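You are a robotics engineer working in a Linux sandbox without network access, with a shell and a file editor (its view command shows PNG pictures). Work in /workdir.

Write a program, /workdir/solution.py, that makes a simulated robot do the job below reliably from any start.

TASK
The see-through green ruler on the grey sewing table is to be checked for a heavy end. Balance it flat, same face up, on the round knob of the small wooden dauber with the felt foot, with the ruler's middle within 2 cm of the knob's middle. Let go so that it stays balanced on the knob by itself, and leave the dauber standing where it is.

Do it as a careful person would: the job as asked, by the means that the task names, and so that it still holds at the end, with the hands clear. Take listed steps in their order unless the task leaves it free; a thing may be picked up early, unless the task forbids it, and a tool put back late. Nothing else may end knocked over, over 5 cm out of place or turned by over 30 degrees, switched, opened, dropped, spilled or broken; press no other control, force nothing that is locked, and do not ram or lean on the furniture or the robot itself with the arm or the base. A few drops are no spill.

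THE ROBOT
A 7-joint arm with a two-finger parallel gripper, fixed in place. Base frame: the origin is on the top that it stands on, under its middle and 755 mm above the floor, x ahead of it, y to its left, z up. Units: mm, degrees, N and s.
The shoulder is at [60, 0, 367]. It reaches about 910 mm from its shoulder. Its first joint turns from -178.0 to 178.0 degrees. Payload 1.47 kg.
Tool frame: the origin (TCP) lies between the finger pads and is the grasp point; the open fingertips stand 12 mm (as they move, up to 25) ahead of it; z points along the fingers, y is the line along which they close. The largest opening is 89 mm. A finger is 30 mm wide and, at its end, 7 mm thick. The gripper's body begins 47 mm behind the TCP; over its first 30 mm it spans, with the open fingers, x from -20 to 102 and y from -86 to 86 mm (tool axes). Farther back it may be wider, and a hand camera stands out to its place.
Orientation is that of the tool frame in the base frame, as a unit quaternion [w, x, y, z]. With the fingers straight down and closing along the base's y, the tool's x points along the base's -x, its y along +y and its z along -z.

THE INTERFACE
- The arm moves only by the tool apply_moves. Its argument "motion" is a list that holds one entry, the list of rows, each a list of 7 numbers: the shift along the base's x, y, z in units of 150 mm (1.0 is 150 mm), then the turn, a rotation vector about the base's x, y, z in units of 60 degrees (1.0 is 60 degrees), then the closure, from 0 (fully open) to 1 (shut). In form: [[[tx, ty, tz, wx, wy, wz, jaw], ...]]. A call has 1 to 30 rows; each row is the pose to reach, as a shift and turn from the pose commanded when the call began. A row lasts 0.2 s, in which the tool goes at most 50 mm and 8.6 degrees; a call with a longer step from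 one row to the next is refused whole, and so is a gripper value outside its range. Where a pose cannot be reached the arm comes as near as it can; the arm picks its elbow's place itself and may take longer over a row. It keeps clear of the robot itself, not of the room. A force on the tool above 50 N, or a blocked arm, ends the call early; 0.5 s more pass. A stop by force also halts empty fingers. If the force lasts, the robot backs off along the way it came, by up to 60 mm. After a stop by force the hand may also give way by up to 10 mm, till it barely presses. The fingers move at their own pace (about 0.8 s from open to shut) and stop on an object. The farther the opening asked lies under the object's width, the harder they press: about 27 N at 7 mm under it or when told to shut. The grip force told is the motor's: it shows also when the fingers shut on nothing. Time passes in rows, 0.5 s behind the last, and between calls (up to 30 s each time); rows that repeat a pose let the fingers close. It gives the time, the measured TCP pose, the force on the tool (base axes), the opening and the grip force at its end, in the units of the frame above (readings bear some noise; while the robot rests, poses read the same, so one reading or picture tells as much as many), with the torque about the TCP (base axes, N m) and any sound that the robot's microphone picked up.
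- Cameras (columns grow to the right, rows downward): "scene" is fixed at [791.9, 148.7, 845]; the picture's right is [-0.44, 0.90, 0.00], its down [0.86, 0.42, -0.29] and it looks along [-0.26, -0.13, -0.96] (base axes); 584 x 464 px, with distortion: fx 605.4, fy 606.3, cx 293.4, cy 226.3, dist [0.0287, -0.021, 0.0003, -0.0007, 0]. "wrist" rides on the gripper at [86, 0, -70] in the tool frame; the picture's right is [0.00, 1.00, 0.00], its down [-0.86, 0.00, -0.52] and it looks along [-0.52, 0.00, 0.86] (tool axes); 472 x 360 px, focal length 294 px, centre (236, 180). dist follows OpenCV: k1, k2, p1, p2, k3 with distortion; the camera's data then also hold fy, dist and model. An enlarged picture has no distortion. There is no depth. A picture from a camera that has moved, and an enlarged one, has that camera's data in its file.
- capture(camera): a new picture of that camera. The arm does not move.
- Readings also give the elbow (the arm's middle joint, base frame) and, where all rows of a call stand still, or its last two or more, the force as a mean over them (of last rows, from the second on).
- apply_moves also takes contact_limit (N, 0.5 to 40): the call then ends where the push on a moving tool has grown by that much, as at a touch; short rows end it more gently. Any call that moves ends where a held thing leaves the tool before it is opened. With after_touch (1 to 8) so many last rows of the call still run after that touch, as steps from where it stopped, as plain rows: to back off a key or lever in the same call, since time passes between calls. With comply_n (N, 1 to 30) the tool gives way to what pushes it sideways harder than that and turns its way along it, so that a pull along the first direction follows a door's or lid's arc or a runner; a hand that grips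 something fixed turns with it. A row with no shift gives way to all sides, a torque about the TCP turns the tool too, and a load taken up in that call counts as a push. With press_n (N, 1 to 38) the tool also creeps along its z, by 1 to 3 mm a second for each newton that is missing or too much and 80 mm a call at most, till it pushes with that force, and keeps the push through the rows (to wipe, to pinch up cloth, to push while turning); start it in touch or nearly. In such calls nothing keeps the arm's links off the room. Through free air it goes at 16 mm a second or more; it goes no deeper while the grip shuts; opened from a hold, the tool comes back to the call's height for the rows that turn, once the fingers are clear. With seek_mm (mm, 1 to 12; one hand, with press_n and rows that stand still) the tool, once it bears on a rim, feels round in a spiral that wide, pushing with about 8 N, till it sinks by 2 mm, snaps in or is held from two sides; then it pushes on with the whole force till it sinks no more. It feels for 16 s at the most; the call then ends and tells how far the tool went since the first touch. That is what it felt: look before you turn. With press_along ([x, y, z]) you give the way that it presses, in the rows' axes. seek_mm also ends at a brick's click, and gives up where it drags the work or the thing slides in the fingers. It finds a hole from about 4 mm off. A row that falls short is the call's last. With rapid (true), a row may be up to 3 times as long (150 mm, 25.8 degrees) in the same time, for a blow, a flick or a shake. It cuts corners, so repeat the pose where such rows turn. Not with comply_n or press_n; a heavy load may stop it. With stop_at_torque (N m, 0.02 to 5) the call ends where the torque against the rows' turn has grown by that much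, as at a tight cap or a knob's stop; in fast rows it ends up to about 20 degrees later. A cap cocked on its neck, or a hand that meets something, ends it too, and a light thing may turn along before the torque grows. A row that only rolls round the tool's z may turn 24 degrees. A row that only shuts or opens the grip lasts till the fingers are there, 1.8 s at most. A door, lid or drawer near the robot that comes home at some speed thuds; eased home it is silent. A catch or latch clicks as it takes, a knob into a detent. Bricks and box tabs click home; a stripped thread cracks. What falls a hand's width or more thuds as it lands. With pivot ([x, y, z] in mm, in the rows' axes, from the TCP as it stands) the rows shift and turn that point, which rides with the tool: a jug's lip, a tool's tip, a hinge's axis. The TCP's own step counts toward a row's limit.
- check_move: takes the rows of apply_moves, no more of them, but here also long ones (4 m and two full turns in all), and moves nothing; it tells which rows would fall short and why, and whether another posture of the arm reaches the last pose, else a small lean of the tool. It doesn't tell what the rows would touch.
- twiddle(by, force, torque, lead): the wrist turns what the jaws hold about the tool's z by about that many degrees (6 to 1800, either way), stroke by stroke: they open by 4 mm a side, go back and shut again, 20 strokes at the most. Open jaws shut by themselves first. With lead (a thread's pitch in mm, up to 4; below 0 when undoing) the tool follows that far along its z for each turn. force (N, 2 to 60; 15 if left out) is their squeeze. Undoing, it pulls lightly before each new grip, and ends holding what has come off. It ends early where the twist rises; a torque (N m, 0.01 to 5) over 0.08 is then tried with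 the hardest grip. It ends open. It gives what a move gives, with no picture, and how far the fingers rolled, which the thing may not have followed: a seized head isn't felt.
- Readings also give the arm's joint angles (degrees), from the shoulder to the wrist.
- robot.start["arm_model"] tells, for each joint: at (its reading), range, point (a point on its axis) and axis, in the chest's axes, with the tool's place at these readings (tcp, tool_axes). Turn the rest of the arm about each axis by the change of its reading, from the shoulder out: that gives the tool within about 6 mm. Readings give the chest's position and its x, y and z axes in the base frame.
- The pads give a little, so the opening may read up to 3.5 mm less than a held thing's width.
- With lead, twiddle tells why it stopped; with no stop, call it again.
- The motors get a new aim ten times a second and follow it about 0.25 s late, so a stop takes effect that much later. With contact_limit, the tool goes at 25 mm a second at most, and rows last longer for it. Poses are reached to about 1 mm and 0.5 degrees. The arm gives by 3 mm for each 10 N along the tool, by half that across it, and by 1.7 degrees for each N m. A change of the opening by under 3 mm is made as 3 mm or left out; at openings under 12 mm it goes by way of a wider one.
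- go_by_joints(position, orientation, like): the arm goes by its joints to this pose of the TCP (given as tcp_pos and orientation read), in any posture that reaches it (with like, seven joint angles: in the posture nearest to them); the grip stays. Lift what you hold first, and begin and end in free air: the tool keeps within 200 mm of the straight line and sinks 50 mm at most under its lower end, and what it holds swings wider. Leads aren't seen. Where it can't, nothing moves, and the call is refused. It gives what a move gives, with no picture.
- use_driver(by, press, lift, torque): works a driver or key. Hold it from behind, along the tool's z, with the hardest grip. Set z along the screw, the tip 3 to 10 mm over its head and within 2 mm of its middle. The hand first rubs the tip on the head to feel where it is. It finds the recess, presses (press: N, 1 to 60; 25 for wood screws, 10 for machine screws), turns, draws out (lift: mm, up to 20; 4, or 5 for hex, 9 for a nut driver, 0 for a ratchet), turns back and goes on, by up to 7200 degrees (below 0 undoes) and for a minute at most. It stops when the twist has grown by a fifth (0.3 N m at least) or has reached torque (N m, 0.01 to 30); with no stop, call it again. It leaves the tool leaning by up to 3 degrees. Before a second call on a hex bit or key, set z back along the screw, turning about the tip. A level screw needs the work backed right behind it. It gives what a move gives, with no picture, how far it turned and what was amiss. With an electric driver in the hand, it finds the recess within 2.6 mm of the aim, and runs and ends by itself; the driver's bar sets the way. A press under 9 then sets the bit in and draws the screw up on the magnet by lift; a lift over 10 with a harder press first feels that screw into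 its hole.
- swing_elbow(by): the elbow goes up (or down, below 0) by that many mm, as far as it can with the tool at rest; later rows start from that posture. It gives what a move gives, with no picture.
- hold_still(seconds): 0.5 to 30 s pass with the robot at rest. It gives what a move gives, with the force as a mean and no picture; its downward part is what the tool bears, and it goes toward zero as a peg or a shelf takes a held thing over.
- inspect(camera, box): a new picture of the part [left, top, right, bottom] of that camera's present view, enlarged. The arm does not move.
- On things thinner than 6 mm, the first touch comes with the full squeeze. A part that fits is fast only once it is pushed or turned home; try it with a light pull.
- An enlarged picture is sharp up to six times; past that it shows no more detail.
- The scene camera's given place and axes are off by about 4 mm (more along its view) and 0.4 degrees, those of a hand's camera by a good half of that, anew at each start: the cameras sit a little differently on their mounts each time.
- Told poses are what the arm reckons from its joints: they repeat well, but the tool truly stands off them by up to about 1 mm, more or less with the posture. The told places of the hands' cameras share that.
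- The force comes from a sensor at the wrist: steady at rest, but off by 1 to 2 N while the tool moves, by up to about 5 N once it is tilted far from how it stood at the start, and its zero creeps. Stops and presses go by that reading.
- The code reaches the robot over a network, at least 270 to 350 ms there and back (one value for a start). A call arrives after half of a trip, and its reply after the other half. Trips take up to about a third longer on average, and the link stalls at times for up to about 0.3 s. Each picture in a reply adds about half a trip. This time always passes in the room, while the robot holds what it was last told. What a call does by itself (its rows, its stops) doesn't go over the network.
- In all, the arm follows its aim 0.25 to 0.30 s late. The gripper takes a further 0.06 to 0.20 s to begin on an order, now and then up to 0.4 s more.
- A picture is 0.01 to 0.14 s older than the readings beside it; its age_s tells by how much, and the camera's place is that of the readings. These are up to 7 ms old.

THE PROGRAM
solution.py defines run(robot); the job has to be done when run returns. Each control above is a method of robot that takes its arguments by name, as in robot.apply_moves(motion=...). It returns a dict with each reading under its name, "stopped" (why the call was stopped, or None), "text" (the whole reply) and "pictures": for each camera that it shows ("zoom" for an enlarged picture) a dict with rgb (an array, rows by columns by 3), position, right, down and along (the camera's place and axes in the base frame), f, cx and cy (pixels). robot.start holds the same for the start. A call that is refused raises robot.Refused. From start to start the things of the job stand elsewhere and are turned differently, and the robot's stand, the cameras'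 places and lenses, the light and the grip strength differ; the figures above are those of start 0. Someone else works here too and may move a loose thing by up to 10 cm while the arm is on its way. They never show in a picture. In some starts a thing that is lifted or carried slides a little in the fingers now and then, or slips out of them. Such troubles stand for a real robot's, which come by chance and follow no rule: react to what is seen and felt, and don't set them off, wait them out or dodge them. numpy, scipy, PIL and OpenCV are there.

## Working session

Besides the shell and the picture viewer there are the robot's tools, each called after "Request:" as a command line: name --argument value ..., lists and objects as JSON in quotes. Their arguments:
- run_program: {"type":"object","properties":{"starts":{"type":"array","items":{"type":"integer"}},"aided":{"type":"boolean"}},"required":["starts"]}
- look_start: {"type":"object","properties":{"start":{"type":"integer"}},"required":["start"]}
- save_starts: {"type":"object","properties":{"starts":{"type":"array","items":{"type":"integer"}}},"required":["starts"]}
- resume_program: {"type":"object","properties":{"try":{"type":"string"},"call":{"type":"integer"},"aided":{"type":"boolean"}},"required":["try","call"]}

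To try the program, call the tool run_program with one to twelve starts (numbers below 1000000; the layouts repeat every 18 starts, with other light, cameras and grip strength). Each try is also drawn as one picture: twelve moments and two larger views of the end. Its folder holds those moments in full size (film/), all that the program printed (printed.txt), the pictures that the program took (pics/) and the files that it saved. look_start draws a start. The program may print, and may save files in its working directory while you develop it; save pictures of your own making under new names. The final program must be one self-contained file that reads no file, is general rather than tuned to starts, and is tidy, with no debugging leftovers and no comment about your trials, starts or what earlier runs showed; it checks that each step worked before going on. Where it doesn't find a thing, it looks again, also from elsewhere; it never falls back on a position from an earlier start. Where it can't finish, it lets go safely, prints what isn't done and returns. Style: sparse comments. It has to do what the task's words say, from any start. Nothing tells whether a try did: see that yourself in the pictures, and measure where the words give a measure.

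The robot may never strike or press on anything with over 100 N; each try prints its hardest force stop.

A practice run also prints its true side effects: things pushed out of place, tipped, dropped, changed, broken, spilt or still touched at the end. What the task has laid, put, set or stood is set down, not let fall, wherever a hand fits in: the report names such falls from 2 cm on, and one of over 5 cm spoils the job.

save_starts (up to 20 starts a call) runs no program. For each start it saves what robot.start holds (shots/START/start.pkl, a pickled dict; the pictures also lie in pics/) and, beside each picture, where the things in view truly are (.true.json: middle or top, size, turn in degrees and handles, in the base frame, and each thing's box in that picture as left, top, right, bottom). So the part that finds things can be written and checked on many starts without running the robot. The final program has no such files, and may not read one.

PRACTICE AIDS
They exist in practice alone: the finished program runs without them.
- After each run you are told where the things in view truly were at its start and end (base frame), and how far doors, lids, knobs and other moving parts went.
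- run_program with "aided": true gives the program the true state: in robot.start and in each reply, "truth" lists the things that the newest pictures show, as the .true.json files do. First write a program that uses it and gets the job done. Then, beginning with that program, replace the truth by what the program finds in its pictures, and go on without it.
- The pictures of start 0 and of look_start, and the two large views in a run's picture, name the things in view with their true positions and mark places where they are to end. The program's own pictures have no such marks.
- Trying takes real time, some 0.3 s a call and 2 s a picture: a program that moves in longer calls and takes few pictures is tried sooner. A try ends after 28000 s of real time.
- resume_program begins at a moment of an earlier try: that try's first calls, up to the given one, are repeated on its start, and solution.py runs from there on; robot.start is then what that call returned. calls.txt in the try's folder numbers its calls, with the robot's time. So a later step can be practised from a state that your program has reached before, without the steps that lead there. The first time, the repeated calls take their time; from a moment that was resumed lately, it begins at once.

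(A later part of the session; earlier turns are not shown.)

Request:
run_program --starts '[504,505,506,507,508,509,510,511,512]'

```text
start 504: the program ran to its end; ended at 67 s after 34 calls; force stops 0; side effects: none; picture: runs/034_start504/film.png
truly, at the start (base frame, mm): quilting ruler middle [680.0, -95.0, -33.0], turned -98.0 degrees; felt dauber middle [730.0, 250.0, -4.0], turned -90.0 degrees; magnetic pin dish middle [750.0, 160.0, -22.0], turned -90.0 degrees; thread spool middle [920.0, 200.0, 58.0], turned 25.0 degrees; clip tin middle [910.0, 250.0, 0.0], turned -78.0 degrees; open tin of leather balm middle [850.0, 500.0, -26.0], turned -90.0 degrees
truly, at the end (base frame, mm): quilting ruler middle [731.0, 248.0, 29.0], turned -130.0 degrees; magnetic pin dish middle [750.0, 160.0, -22.0], turned -90.0 degrees; thread spool middle [920.0, 200.0, 58.0], turned 25.0 degrees; clip tin middle [910.0, 250.0, 0.0], turned -78.0 degrees; quilt clip middle [1035.0, 225.0, -25.0], turned -104.0 degrees; quilt clip middle [1035.0, 180.0, -25.0], turned -77.0 degrees; quilt clip middle [1063.0, 225.0, -25.0], turned -88.0 degrees; rolled floral fabric middle [900.0, -50.0, -10.0], turned -42.0 degrees; quilt clip middle [1063.0, 180.0, -25.0], turned -89.0 degrees; clip box middle [1080.0, 200.0, -5.0], turned -85.0 degrees; power adapter middle [820.0, -90.0, -20.0], turned -80.0 degrees; quilt clip middle [1091.0, 225.0, -25.0], turned -103.0 degrees; quilt clip middle [1091.0, 180.0, -25.0], turned -102.0 degrees; thread spool middle [1060.0, 45.0, 2.0], turned 175.0 degrees; pattern booklet middle [900.0, -80.0, -33.0], turned -82.0 degrees; thread stand middle [1075.0, 70.0, 120.0], turned -90.0 degrees
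Done: the ruler balances on the knob, 1 mm off its middle.

start 505: the program ran to its end; ended at 79 s after 43 calls; force stops 0; side effects: none; picture: runs/034_start505/film.png
truly, at the start (base frame, mm): quilting ruler middle [716.0, -84.0, -33.0], turned -98.0 degrees; felt dauber middle [730.0, 250.0, -4.0], turned -90.0 degrees; magnetic pin dish middle [750.0, 160.0, -22.0], turned -90.0 degrees
truly, at the end (base frame, mm): quilting ruler middle [731.0, 251.0, 29.0], turned -130.0 degrees; felt dauber middle [730.0, 250.0, -4.0], turned -90.0 degrees; magnetic pin dish middle [750.0, 160.0, -22.0], turned -90.0 degrees; thread spool middle [920.0, 200.0, 58.0], turned 25.0 degrees; clip tin middle [910.0, 250.0, 0.0], turned -78.0 degrees; open tin of leather balm middle [850.0, 500.0, -26.0], turned -90.0 degrees; quilt clip middle [1035.0, 225.0, -25.0], turned -104.0 degrees; quilt clip middle [1035.0, 180.0, -25.0], turned -77.0 degrees; quilt clip middle [1063.0, 225.0, -25.0], turned -88.0 degrees; rolled floral fabric middle [900.0, -50.0, -10.0], turned -42.0 degrees; quilt clip middle [1063.0, 180.0, -25.0], turned -89.0 degrees; clip box middle [1080.0, 200.0, -5.0], turned -85.0 degrees; power adapter middle [820.0, -90.0, -20.0], turned -80.0 degrees; quilt clip middle [1091.0, 225.0, -25.0], turned -103.0 degrees; quilt clip middle [1091.0, 180.0, -25.0], turned -102.0 degrees; pattern booklet middle [900.0, -80.0, -33.0], turned -82.0 degrees
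Trying again: the ruler has moved.
Done: the ruler balances on the knob, 1 mm off its middle.

start 506: the program ran to its end; ended at 71 s after 34 calls; force stops 0; side effects: none; picture: runs/034_start506/film.png
truly, at the start (base frame, mm): quilting ruler middle [652.0, -31.0, -33.0], turned -98.0 degrees; felt dauber middle [730.0, 250.0, -4.0], turned -90.0 degrees; quilting frame back left clamp tab middle [242.0, -241.0, 175.0], turned to -0.0 degrees (shut 0.0, open 70.0); quilting frame back left machine clamp middle [243.0, -250.0, 154.0], slid to 0.0 (shut 0.0, open 50.0); quilting frame top carriage middle [100.0, -354.0, 196.0], slid to 0.0 (shut 0.0, open 240.0); quilting frame carriage brake middle [29.0, -204.0, 118.0], turned to -0.0 degrees (shut 0.0, open 70.0)
truly, at the end (base frame, mm): quilting ruler middle [731.0, 250.0, 29.0], turned -130.0 degrees; magnetic pin dish middle [750.0, 160.0, -22.0], turned -90.0 degrees; thread spool middle [920.0, 200.0, 58.0], turned 25.0 degrees; clip tin middle [910.0, 250.0, 0.0], turned -78.0 degrees; rolled floral fabric middle [900.0, -50.0, -10.0], turned -42.0 degrees; clip box middle [1080.0, 200.0, -5.0], turned -85.0 degrees; power adapter middle [820.0, -90.0, -20.0], turned -80.0 degrees; thread spool middle [1060.0, 45.0, 2.0], turned 175.0 degrees; pattern booklet middle [900.0, -80.0, -33.0], turned -82.0 degrees; thread stand middle [1075.0, 70.0, 120.0], turned -90.0 degrees
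truly, parts that move: quilting frame back left clamp tab turns from 0 (shut) to 70 (open) degrees: -0 at the start, -0 to -0 on the way, -0 at the end; quilting frame back left machine clamp slides from 0 (shut) to 50 (open) mm: 0 at the start, 0 to 0 on the way, 0 at the end; quilting frame top carriage slides from 0 (shut) to 240 (open) mm: 0 at the start, 0 to 0 on the way, 0 at the end; quilting frame carriage brake turns from 0 (shut) to 70 (open) degrees: -0 at the start, -0 to -0 on the way, -0 at the end
Done: the ruler balances on the knob, 0 mm off its middle.

start 507: the program ran to its end; ended at 129 s after 70 calls; force stops 0; side effects: none; picture: runs/034_start507/film.png
truly, at the start (base frame, mm): quilting ruler middle [643.0, -22.0, -33.0], turned -98.0 degrees; felt dauber middle [730.0, 250.0, -4.0], turned -90.0 degrees
truly, at the end (base frame, mm): quilting ruler middle [730.0, 249.0, 29.0], turned -130.0 degrees; felt dauber middle [730.0, 250.0, -4.0], turned -90.0 degrees; magnetic pin dish middle [750.0, 160.0, -22.0], turned -90.0 degrees; thread spool middle [920.0, 200.0, 58.0], turned 25.0 degrees; clip tin middle [910.0, 250.0, 0.0], turned -78.0 degrees; open tin of leather balm middle [850.0, 500.0, -26.0], turned -90.0 degrees; quilt clip middle [1035.0, 225.0, -25.0], turned -104.0 degrees; quilt clip middle [1035.0, 180.0, -25.0], turned -77.0 degrees; quilt clip middle [1063.0, 225.0, -25.0], turned -88.0 degrees; rolled floral fabric middle [900.0, -50.0, -10.0], turned -42.0 degrees; quilt clip middle [1063.0, 180.0, -25.0], turned -89.0 degrees; clip box middle [1080.0, 200.0, -5.0], turned -85.0 degrees; power adapter middle [820.0, -90.0, -20.0], turned -80.0 degrees; quilt clip middle [1091.0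, 225.0, -25.0], turned -103.0 degrees; quilt clip middle [1091.0, 180.0, -25.0], turned -102.0 degrees; pattern booklet middle [900.0, -80.0, -33.0], turned -82.0 degrees
Trying again: the ruler has moved.
Trying again: the ruler left the fingers.
Done: the ruler balances on the knob, 0 mm off its middle.

start 508: the program ran to its end; ended at 113 s after 53 calls; force stops 0; side effects: none; picture: runs/034_start508/film.png
truly, at the start (base frame, mm): quilting ruler middle [733.0, -36.0, -33.0], turned -98.0 degrees; felt dauber middle [780.0, 250.0, -4.0], turned -90.0 degrees; magnetic pin dish middle [800.0, 160.0, -22.0], turned -90.0 degrees
truly, at the end (base frame, mm): quilting ruler middle [782.0, 248.0, 29.0], turned -130.0 degrees; magnetic pin dish middle [800.0, 160.0, -22.0], turned -90.0 degrees; thread spool middle [970.0, 200.0, 58.0], turned 25.0 degrees; clip tin middle [960.0, 250.0, 0.0], turned -78.0 degrees; rolled floral fabric middle [950.0, -50.0, -10.0], turned -42.0 degrees; clip box middle [1130.0, 200.0, -5.0], turned -85.0 degrees; power adapter middle [870.0, -90.0, -20.0], turned -80.0 degrees; pattern booklet middle [950.0, -80.0, -33.0], turned -82.0 degrees
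Trying again: the ruler has moved.
Done: the ruler balances on the knob, 1 mm off its middle.

start 509: the program ran to its end; ended at 90 s after 44 calls; force stops 0; side effects: none; picture: runs/034_start509/film.png
truly, at the start (base frame, mm): quilting ruler middle [692.0, -90.0, -33.0], turned -98.0 degrees; felt dauber middle [780.0, 250.0, -4.0], turned -90.0 degrees
truly, at the end (base frame, mm): quilting ruler middle [779.0, 249.0, 29.0], turned -131.0 degrees; magnetic pin dish middle [800.0, 160.0, -22.0], turned -90.0 degrees; thread spool middle [970.0, 200.0, 58.0], turned 25.0 degrees; clip tin middle [960.0, 250.0, 0.0], turned -78.0 degrees; rolled floral fabric middle [950.0, -50.0, -10.0], turned -42.0 degrees; clip box middle [1130.0, 200.0, -5.0], turned -85.0 degrees; power adapter middle [870.0, -90.0, -20.0], turned -80.0 degrees; thread spool middle [1110.0, 45.0, 2.0], turned 175.0 degrees; pattern booklet middle [950.0, -80.0, -33.0], turned -82.0 degrees; thread stand middle [1125.0, 70.0, 120.0], turned -90.0 degrees
Done: the ruler balances on the knob, 0 mm off its middle.

start 510: the program ran to its end; ended at 151 s after 85 calls; force stops 0; side effects: none; picture: runs/034_start510/film.png
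truly, at the start (base frame, mm): quilting ruler middle [727.0, -194.0, -33.0], turned -98.0 degrees; felt dauber middle [730.0, 250.0, -4.0], turned -90.0 degrees
truly, at the end (base frame, mm): quilting ruler middle [730.0, 249.0, 29.0], turned -130.0 degrees; magnetic pin dish middle [750.0, 160.0, -22.0], turned -90.0 degrees; thread spool middle [920.0, 200.0, 58.0], turned 25.0 degrees; clip tin middle [910.0, 250.0, 0.0], turned -78.0 degrees; open tin of leather balm middle [850.0, 500.0, -26.0], turned -90.0 degrees; quilt clip middle [1035.0, 225.0, -25.0], turned -104.0 degrees; quilt clip middle [1035.0, 180.0, -25.0], turned -77.0 degrees; quilt clip middle [1063.0, 225.0, -25.0], turned -88.0 degrees; quilt clip middle [1063.0, 180.0, -25.0], turned -89.0 degrees; rolled floral fabric middle [900.0, -50.0, -10.0], turned -42.0 degrees; clip box middle [1080.0, 200.0, -5.0], turned -85.0 degrees; power adapter middle [820.0, -90.0, -20.0], turned -80.0 degrees; quilt clip middle [1091.0, 225.0, -25.0], turned -103.0 degrees; quilt clip middle [1091.0, 180.0, -25.0], turned -102.0 degrees; thread spool middle [1060.0, 45.0, 2.0], turned 175.0 degrees; pattern booklet middle [900.0, -80.0, -33.0], turned -82.0 degrees
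truly, parts that move: white sewing machine foot lifter turns from 0 (shut) to 50 (open) degrees: 0.3 at the start, 0.3 to 0.3 on the way, 0.3 at the end; quilting frame back left machine clamp slides from 0 (shut) to 50 (open) mm: 0 at the start, 0 to 0 on the way, 0 at the end; quilting frame back left clamp tab turns from 0 (shut) to 70 (open) degrees: -0 at the start, -0 to -0 on the way, -0 at the end
Trying again: the ruler has moved.
Trying again: the ruler left the fingers.
Done: the ruler balances on the knob, 1 mm off its middle.

start 511: the program ran to its end; ended at 91 s after 44 calls; force stops 0; side effects: none; picture: runs/034_start511/film.png
truly, at the start (base frame, mm): quilting ruler middle [763.0, -178.0, -33.0], turned -98.0 degrees; felt dauber middle [780.0, 250.0, -4.0], turned -90.0 degrees; quilting frame top carriage middle [150.0, -354.0, 196.0], slid to 0.0 (shut 0.0, open 240.0)
truly, at the end (base frame, mm): quilting ruler middle [780.0, 251.0, 29.0], turned -130.0 degrees; felt dauber middle [780.0, 250.0, -4.0], turned -90.0 degrees; magnetic pin dish middle [800.0, 160.0, -22.0], turned -90.0 degrees; thread spool middle [970.0, 200.0, 58.0], turned 25.0 degrees; clip tin middle [960.0, 250.0, 0.0], turned -78.0 degrees; rolled floral fabric middle [950.0, -50.0, -10.0], turned -42.0 degrees; clip box middle [1130.0, 200.0, -5.0], turned -85.0 degrees; power adapter middle [870.0, -90.0, -20.0], turned -80.0 degrees; pattern booklet middle [950.0, -80.0, -33.0], turned -82.0 degrees
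truly, parts that move: quilting frame top carriage slides from 0 (shut) to 240 (open) mm: 0 at the start, 0 to 0 on the way, 0 at the end
Done: the ruler balances on the knob, 0 mm off its middle.

start 512: the program ran to its end; ended at 148 s after 77 calls; force stops 0; side effects: none; picture: runs/034_start512/film.png
truly, at the start (base frame, mm): quilting ruler middle [680.0, -183.0, -33.0], turned -98.0 degrees; felt dauber middle [730.0, 250.0, -4.0], turned -90.0 degrees; magnetic pin dish middle [750.0, 160.0, -22.0], turned -90.0 degrees
truly, at the end (base frame, mm): quilting ruler middle [731.0, 249.0, 29.0], turned -130.0 degrees; magnetic pin dish middle [750.0, 160.0, -22.0], turned -90.0 degrees; thread spool middle [920.0, 200.0, 58.0], turned 25.0 degrees; clip tin middle [910.0, 250.0, 0.0], turned -78.0 degrees; open tin of leather balm middle [850.0, 500.0, -26.0], turned -90.0 degrees; quilt clip middle [1035.0, 225.0, -25.0], turned -104.0 degrees; quilt clip middle [1035.0, 180.0, -25.0], turned -77.0 degrees; quilt clip middle [1063.0, 225.0, -25.0], turned -88.0 degrees; rolled floral fabric middle [900.0, -50.0, -10.0], turned -42.0 degrees; quilt clip middle [1063.0, 180.0, -25.0], turned -89.0 degrees; clip box middle [1080.0, 200.0, -5.0], turned -85.0 degrees; power adapter middle [820.0, -90.0, -20.0], turned -80.0 degrees; quilt clip middle [1091.0, 225.0, -25.0], turned -103.0 degrees; quilt clip middle [1091.0, 180.0, -25.0], turned -102.0 degrees; thread spool middle [1060.0, 45.0, 2.0], turned 175.0 degrees; pattern booklet middle [900.0, -80.0, -33.0], turned -82.0 degrees
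Trying again: the ruler left the fingers.
Done: the ruler balances on the knob, 1 mm off its middle.
```

Request:
run_program --starts '[513,514,515,516,517,518,519,520,521]'

```text
start 513: the program ran to its end; ended at 162 s after 87 calls; force stops 0; side effects: none; picture: runs/035_start513/film.png
truly, at the start (base frame, mm): quilting ruler middle [713.0, -227.0, -33.0], turned -98.0 degrees; felt dauber middle [730.0, 250.0, -4.0], turned -90.0 degrees; magnetic pin dish middle [750.0, 160.0, -22.0], turned -90.0 degrees; clip tin middle [910.0, 250.0, 0.0], turned -78.0 degrees; open tin of leather balm middle [850.0, 500.0, -26.0], turned -90.0 degrees
truly, at the end (base frame, mm): quilting ruler middle [736.0, 247.0, 29.0], turned -130.0 degrees; felt dauber middle [730.0, 250.0, -4.0], turned -90.0 degrees; magnetic pin dish middle [750.0, 160.0, -22.0], turned -90.0 degrees; thread spool middle [920.0, 200.0, 58.0], turned 25.0 degrees; clip tin middle [910.0, 250.0, 0.0], turned -78.0 degrees; rolled floral fabric middle [900.0, -50.0, -10.0], turned -42.0 degrees; clip box middle [1080.0, 200.0, -5.0], turned -85.0 degrees; power adapter middle [820.0, -90.0, -20.0], turned -80.0 degrees; pattern booklet middle [900.0, -80.0, -33.0], turned -82.0 degrees
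truly, parts that move: quilting frame back left machine clamp slides from 0 (shut) to 50 (open) mm: 0 at the start, 0 to 0 on the way, 0 at the end
Trying again: the ruler left the fingers.
Trying again: the ruler left the fingers.
Trying again: the ruler left the fingers.
Done: the ruler balances on the knob, 6 mm off its middle.

start 514: the program ran to its end; ended at 104 s after 52 calls; force stops 0; side effects: none; picture: runs/035_start514/film.png
truly, at the start (base frame, mm): quilting ruler middle [666.0, -76.0, -33.0], turned -98.0 degrees; felt dauber middle [730.0, 250.0, -4.0], turned -90.0 degrees; magnetic pin dish middle [750.0, 160.0, -22.0], turned -90.0 degrees; power adapter middle [820.0, -90.0, -20.0], turned -80.0 degrees; rolled floral fabric middle [900.0, -50.0, -10.0], turned -42.0 degrees; thread spool middle [920.0, 200.0, 58.0], turned 25.0 degrees; pattern booklet middle [900.0, -80.0, -33.0], turned -82.0 degrees
truly, at the end (base frame, mm): quilting ruler middle [730.0, 250.0, 29.0], turned -130.0 degrees; felt dauber middle [730.0, 250.0, -4.0], turned -90.0 degrees; magnetic pin dish middle [750.0, 160.0, -22.0], turned -90.0 degrees; thread spool middle [920.0, 200.0, 58.0], turned 25.0 degrees; clip tin middle [910.0, 250.0, 0.0], turned -78.0 degrees; open tin of leather balm middle [850.0, 500.0, -26.0], turned -90.0 degrees; quilt clip middle [1035.0, 225.0, -25.0], turned -104.0 degrees; quilt clip middle [1035.0, 180.0, -25.0], turned -77.0 degrees; quilt clip middle [1063.0, 225.0, -25.0], turned -88.0 degrees; quilt clip middle [1063.0, 180.0, -25.0], turned -89.0 degrees; rolled floral fabric middle [900.0, -50.0, -10.0], turned -42.0 degrees; clip box middle [1080.0, 200.0, -5.0], turned -85.0 degrees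; power adapter middle [820.0, -90.0, -20.0], turned -80.0 degrees; pattern booklet middle [900.0, -80.0, -33.0], turned -82.0 degrees
Trying again: the ruler has moved.
Done: the ruler balances on the knob, 0 mm off its middle.

start 515: the program ran to its end; ended at 70 s after 34 calls; force stops 0; side effects: none; picture: runs/035_start515/film.png
truly, at the start (base frame, mm): quilting ruler middle [690.0, -50.0, -33.0], turned -98.0 degrees; felt dauber middle [730.0, 250.0, -4.0], turned -90.0 degrees
truly, at the end (base frame, mm): quilting ruler middle [730.0, 251.0, 29.0], turned -130.0 degrees; magnetic pin dish middle [750.0, 160.0, -22.0], turned -90.0 degrees; thread spool middle [920.0, 200.0, 58.0], turned 25.0 degrees; clip tin middle [910.0, 250.0, 0.0], turned -78.0 degrees; open tin of leather balm middle [850.0, 500.0, -26.0], turned -90.0 degrees; rolled floral fabric middle [900.0, -50.0, -10.0], turned -42.0 degrees; clip box middle [1080.0, 200.0, -5.0], turned -85.0 degrees; power adapter middle [820.0, -90.0, -20.0], turned -80.0 degrees; pattern booklet middle [900.0, -80.0, -33.0], turned -82.0 degrees
Done: the ruler balances on the knob, 0 mm off its middle.

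start 516: the program ran to its end; ended at 139 s after 75 calls; force stops 0; side effects: none; picture: runs/035_start516/film.png
truly, at the start (base frame, mm): quilting ruler middle [654.0, -68.0, -33.0], turned -98.0 degrees; felt dauber middle [730.0, 250.0, -4.0], turned -90.0 degrees; quilting frame back left clamp tab middle [242.0, -241.0, 175.0], turned to -0.0 degrees (shut 0.0, open 70.0); quilting frame back left machine clamp middle [243.0, -250.0, 154.0], slid to 0.0 (shut 0.0, open 50.0); quilting frame top carriage middle [100.0, -354.0, 196.0], slid to 0.0 (shut 0.0, open 240.0)
truly, at the end (base frame, mm): quilting ruler middle [730.0, 250.0, 29.0], turned -130.0 degrees; felt dauber middle [730.0, 250.0, -4.0], turned -90.0 degrees; magnetic pin dish middle [750.0, 160.0, -22.0], turned -90.0 degrees; thread spool middle [920.0, 200.0, 58.0], turned 25.0 degrees; clip tin middle [910.0, 250.0, 0.0], turned -78.0 degrees; open tin of leather balm middle [850.0, 500.0, -26.0], turned -90.0 degrees; rolled floral fabric middle [900.0, -50.0, -10.0], turned -42.0 degrees; clip box middle [1080.0, 200.0, -5.0], turned -85.0 degrees; power adapter middle [820.0, -90.0, -20.0], turned -80.0 degrees; pattern booklet middle [900.0, -80.0, -33.0], turned -82.0 degrees
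truly, parts that move: quilting frame back left clamp tab turns from 0 (shut) to 70 (open) degrees: -0 at the start, -0 to -0 on the way, -0 at the end; quilting frame back left machine clamp slides from 0 (shut) to 50 (open) mm: 0 at the start, 0 to 0 on the way, 0 at the end; quilting frame top carriage slides from 0 (shut) to 240 (open) mm: 0 at the start, 0 to 0 on the way, 0 at the end
Trying again: the ruler has moved.
Trying again: the ruler left the fingers.
Done: the ruler balances on the knob, 0 mm off its middle.

start 517: the program ran to its end; ended at 99 s after 44 calls; force stops 0; side effects: none; picture: runs/035_start517/film.png
truly, at the start (base frame, mm): quilting ruler middle [731.0, -126.0, -33.0], turned -98.0 degrees; felt dauber middle [780.0, 250.0, -4.0], turned -90.0 degrees; quilting frame back left machine clamp middle [293.0, -250.0, 154.0], slid to 0.0 (shut 0.0, open 50.0); quilting frame back left clamp tab middle [293.0, -241.0, 175.0], turned to -0.0 degrees (shut 0.0, open 70.0); quilting frame top carriage middle [150.0, -354.0, 196.0], slid to 0.0 (shut 0.0, open 240.0)
truly, at the end (base frame, mm): quilting ruler middle [780.0, 250.0, 29.0], turned -130.0 degrees; felt dauber middle [780.0, 250.0, -4.0], turned -90.0 degrees; magnetic pin dish middle [800.0, 160.0, -22.0], turned -90.0 degrees; thread spool middle [970.0, 200.0, 58.0], turned 25.0 degrees; clip tin middle [960.0, 250.0, 0.0], turned -78.0 degrees; open tin of leather balm middle [900.0, 500.0, -26.0], turned -90.0 degrees; quilt clip middle [1085.0, 225.0, -25.0], turned -104.0 degrees; quilt clip middle [1085.0, 180.0, -25.0], turned -77.0 degrees; quilt clip middle [1113.0, 225.0, -25.0], turned -88.0 degrees; quilt clip middle [1113.0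, 180.0, -25.0], turned -89.0 degrees; rolled floral fabric middle [950.0, -50.0, -10.0], turned -42.0 degrees; clip box middle [1130.0, 200.0, -5.0], turned -85.0 degrees; power adapter middle [870.0, -90.0, -20.0], turned -80.0 degrees; pattern booklet middle [950.0, -80.0, -33.0], turned -82.0 degrees; thread stand middle [1125.0, 70.0, 120.0], turned -90.0 degrees
truly, parts that move: quilting frame back left machine clamp slides from 0 (shut) to 50 (open) mm: 0 at the start, 0 to 0 on the way, 0 at the end; quilting frame back left clamp tab turns from 0 (shut) to 70 (open) degrees: -0 at the start, -0 to -0 on the way, -0 at the end; quilting frame top carriage slides from 0 (shut) to 240 (open) mm: 0 at the start, 0 to 0 on the way, 0 at the end
Done: the ruler balances on the knob, 1 mm off its middle.

start 518: the program ran to its end; ended at 75 s after 34 calls; force stops 0; side effects: none; picture: runs/035_start518/film.png
truly, at the start (base frame, mm): quilting ruler middle [661.0, -107.0, -33.0], turned -98.0 degrees; felt dauber middle [730.0, 250.0, -4.0], turned -90.0 degrees; quilting frame top carriage middle [100.0, -354.0, 196.0], slid to 0.0 (shut 0.0, open 240.0); power adapter middle [820.0, -90.0, -20.0], turned -80.0 degrees
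truly, at the end (base frame, mm): quilting ruler middle [728.0, 249.0, 29.0], turned -130.0 degrees; felt dauber middle [730.0, 250.0, -4.0], turned -90.0 degrees; magnetic pin dish middle [750.0, 160.0, -22.0], turned -90.0 degrees; thread spool middle [920.0, 200.0, 58.0], turned 25.0 degrees; clip tin middle [910.0, 250.0, 0.0], turned -78.0 degrees; open tin of leather balm middle [850.0, 500.0, -26.0], turned -90.0 degrees; quilt clip middle [1035.0, 225.0, -25.0], turned -104.0 degrees; quilt clip middle [1035.0, 180.0, -25.0], turned -77.0 degrees; rolled floral fabric middle [900.0, -50.0, -10.0], turned -42.0 degrees; quilt clip middle [1063.0, 180.0, -25.0], turned -89.0 degrees; clip box middle [1080.0, 200.0, -5.0], turned -85.0 degrees; power adapter middle [820.0, -90.0, -20.0], turned -80.0 degrees; pattern booklet middle [900.0, -80.0, -33.0], turned -82.0 degrees; thread spool middle [1060.0, 45.0, 2.0], turned 175.0 degrees; thread stand middle [1075.0, 70.0, 120.0], turned -90.0 degrees
truly, parts that move: quilting frame top carriage slides from 0 (shut) to 240 (open) mm: 0 at the start, 0 to 0 on the way, 0 at the end
Done: the ruler balances on the knob, 0 mm off its middle.

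start 519: the program ran to its end; ended at 154 s after 86 calls; force stops 0; side effects: none; picture: runs/035_start519/film.png
truly, at the start (base frame, mm): quilting ruler middle [711.0, -95.0, -33.0], turned -98.0 degrees; felt dauber middle [730.0, 200.0, -4.0], turned -90.0 degrees; magnetic pin dish middle [750.0, 110.0, -22.0], turned -90.0 degrees
truly, at the end (base frame, mm): quilting ruler middle [730.0, 200.0, 29.0], turned -130.0 degrees; magnetic pin dish middle [750.0, 110.0, -22.0], turned -90.0 degrees; thread spool middle [920.0, 150.0, 58.0], turned 25.0 degrees; clip tin middle [910.0, 200.0, 0.0], turned -78.0 degrees; rolled floral fabric middle [900.0, -100.0, -10.0], turned -42.0 degrees; clip box middle [1080.0, 150.0, -5.0], turned -85.0 degrees; power adapter middle [820.0, -140.0, -20.0], turned -80.0 degrees; pattern booklet middle [900.0, -130.0, -33.0], turned -82.0 degrees; thread stand middle [1075.0, 20.0, 120.0], turned -90.0 degrees
Trying again: the ruler left the fingers.
Trying again: the ruler left the fingers.
Done: the ruler balances on the knob, 0 mm off its middle.

start 520: the program ran to its end; ended at 114 s after 60 calls; force stops 0; side effects: none; picture: runs/035_start520/film.png
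truly, at the start (base frame, mm): quilting ruler middle [728.0, -43.0, -33.0], turned -98.0 degrees; felt dauber middle [780.0, 250.0, -4.0], turned -90.0 degrees; magnetic pin dish middle [800.0, 160.0, -22.0], turned -90.0 degrees; thread spool middle [970.0, 200.0, 58.0], turned 25.0 degrees; clip tin middle [960.0, 250.0, 0.0], turned -78.0 degrees; open tin of leather balm middle [900.0, 500.0, -26.0], turned -90.0 degrees
truly, at the end (base frame, mm): quilting ruler middle [780.0, 249.0, 29.0], turned -131.0 degrees; felt dauber middle [780.0, 250.0, -4.0], turned -90.0 degrees; magnetic pin dish middle [800.0, 160.0, -22.0], turned -90.0 degrees; thread spool middle [970.0, 200.0, 58.0], turned 25.0 degrees; clip tin middle [960.0, 250.0, 0.0], turned -78.0 degrees; open tin of leather balm middle [900.0, 500.0, -26.0], turned -90.0 degrees; quilt clip middle [1085.0, 225.0, -25.0], turned -104.0 degrees; quilt clip middle [1085.0, 180.0, -25.0], turned -77.0 degrees; rolled floral fabric middle [950.0, -50.0, -10.0], turned -42.0 degrees; clip box middle [1130.0, 200.0, -5.0], turned -85.0 degrees; power adapter middle [870.0, -90.0, -20.0], turned -80.0 degrees; pattern booklet middle [950.0, -80.0, -33.0], turned -82.0 degrees; thread stand middle [1125.0, 70.0, 120.0], turned -90.0 degrees
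Trying again: the ruler left the fingers.
Done: the ruler balances on the knob, 1 mm off its middle.

start 521: the program ran to its end; ended at 112 s after 52 calls; force stops 0; side effects: none; picture: runs/035_start521/film.png
truly, at the start (base frame, mm): quilting ruler middle [685.0, -247.0, -33.0], turned -98.0 degrees; felt dauber middle [730.0, 250.0, -4.0], turned -90.0 degrees; quilting frame back left clamp tab middle [242.0, -241.0, 175.0], turned to -0.0 degrees (shut 0.0, open 70.0); quilting frame back left machine clamp middle [243.0, -250.0, 154.0], slid to 0.0 (shut 0.0, open 50.0); quilting frame top carriage middle [100.0, -354.0, 196.0], slid to 0.0 (shut 0.0, open 240.0); power adapter middle [820.0, -90.0, -20.0], turned -80.0 degrees
truly, at the end (base frame, mm): quilting ruler middle [731.0, 248.0, 29.0], turned -130.0 degrees; magnetic pin dish middle [750.0, 160.0, -22.0], turned -90.0 degrees; thread spool middle [920.0, 200.0, 58.0], turned 25.0 degrees; clip tin middle [910.0, 250.0, 0.0], turned -78.0 degrees; rolled floral fabric middle [900.0, -50.0, -10.0], turned -42.0 degrees; clip box middle [1080.0, 200.0, -5.0], turned -85.0 degrees; power adapter middle [820.0, -90.0, -20.0], turned -80.0 degrees; pattern booklet middle [900.0, -80.0, -33.0], turned -82.0 degrees; thread spool middle [1060.0, 45.0, 2.0], turned 175.0 degrees; thread stand middle [1075.0, 70.0, 120.0], turned -90.0 degrees
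truly, parts that move: quilting frame back left clamp tab turns from 0 (shut) to 70 (open) degrees: -0 at the start, -0 to -0 on the way, -0 at the end; quilting frame back left machine clamp slides from 0 (shut) to 50 (open) mm: 0 at the start, 0 to 0 on the way, 0 at the end; quilting frame top carriage slides from 0 (shut) to 240 (open) mm: 0 at the start, 0 to 0 on the way, 0 at the end; white sewing machine foot lifter turns from 0 (shut) to 50 (open) degrees: 0.3 at the start, 0.3 to 0.3 on the way, 0.3 at the end
Trying again: the ruler has moved.
Done: the ruler balances on the knob, 1 mm off its middle.
```

```bash
cd /workdir && python3 - <<'EOF'
import glob,cv2,numpy as np
tiles=[]
for d in sorted(glob.glob('runs/034*')+glob.glob('runs/035*')):
    im=cv2.imread(sorted(glob.glob(d+'/pics/*_wrist.png'))[-1])
    im=cv2.resize(im,(472,360))[40:360,110:370].copy()
    cv2.putText(im,d[-3:],(4,20),0,0.7,(0,255,255),2); tiles.append(im)
cv2.imwrite('v.png',np.vstack([np.hstack(tiles[i:i+6]) for i in range(0,18,6)]))
EOF
cmp solution.py final_v5.py && cmp solution.py runs/035_start521/solution.py && echo same; grep -l "left the fingers" runs/03[45]*/printed.txt | wc -l; cat runs/03[45]*/printed.txt | grep -c "left the fingers"; grep -l "has moved" runs/03[45]*/printed.txt | wc -l
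```

```text
same
7
10
7
```

View /workdir/v.png

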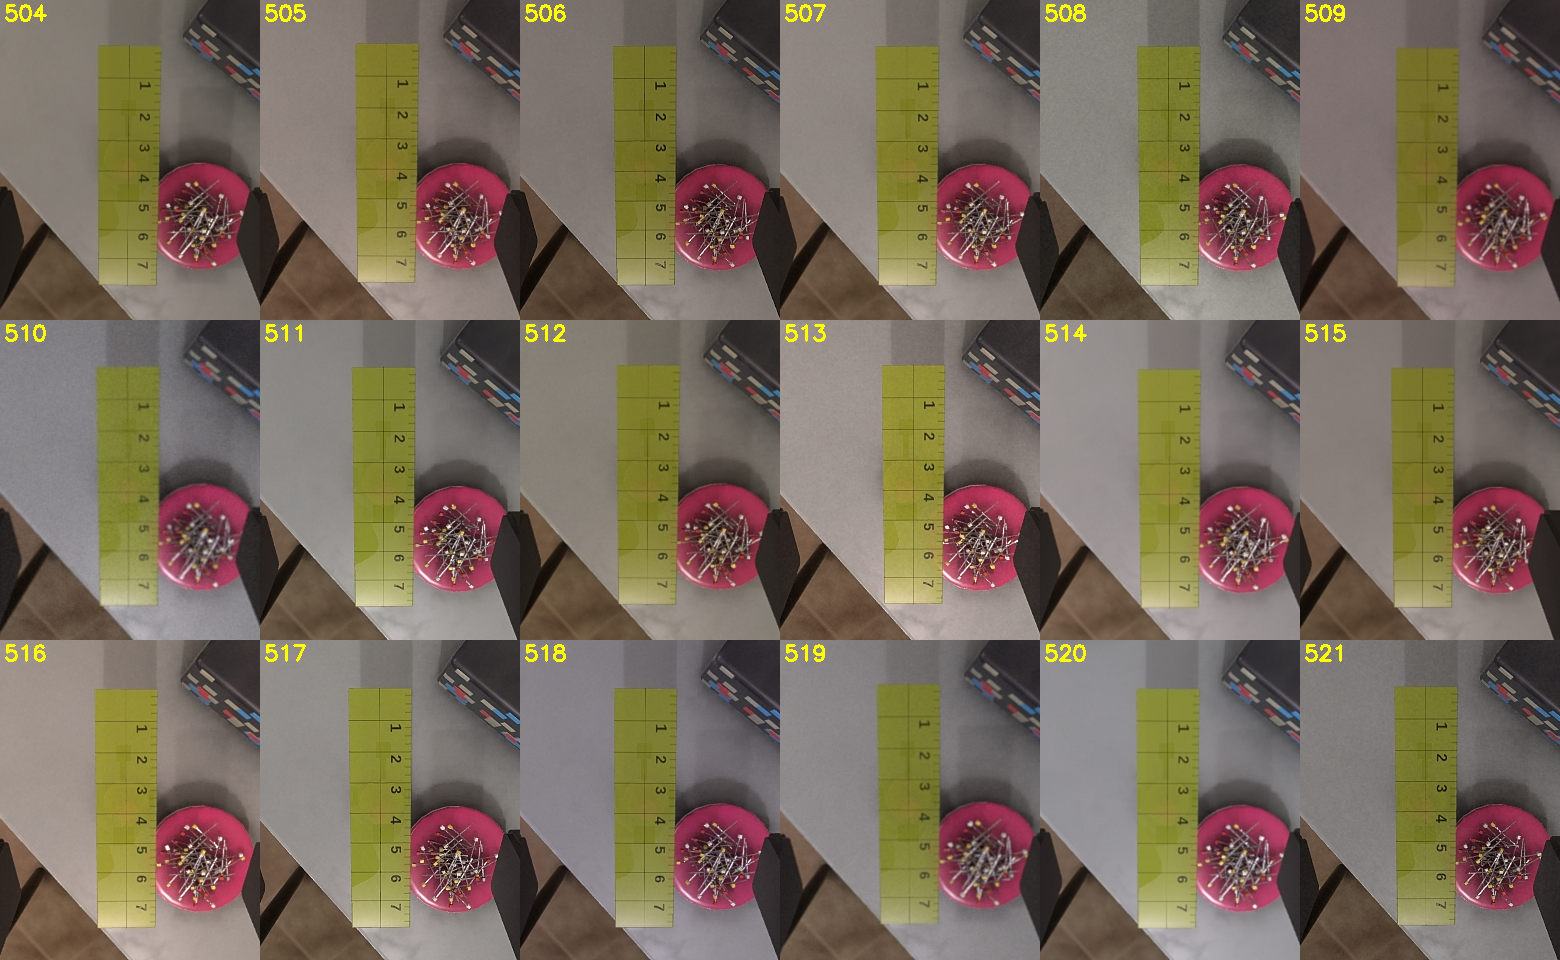

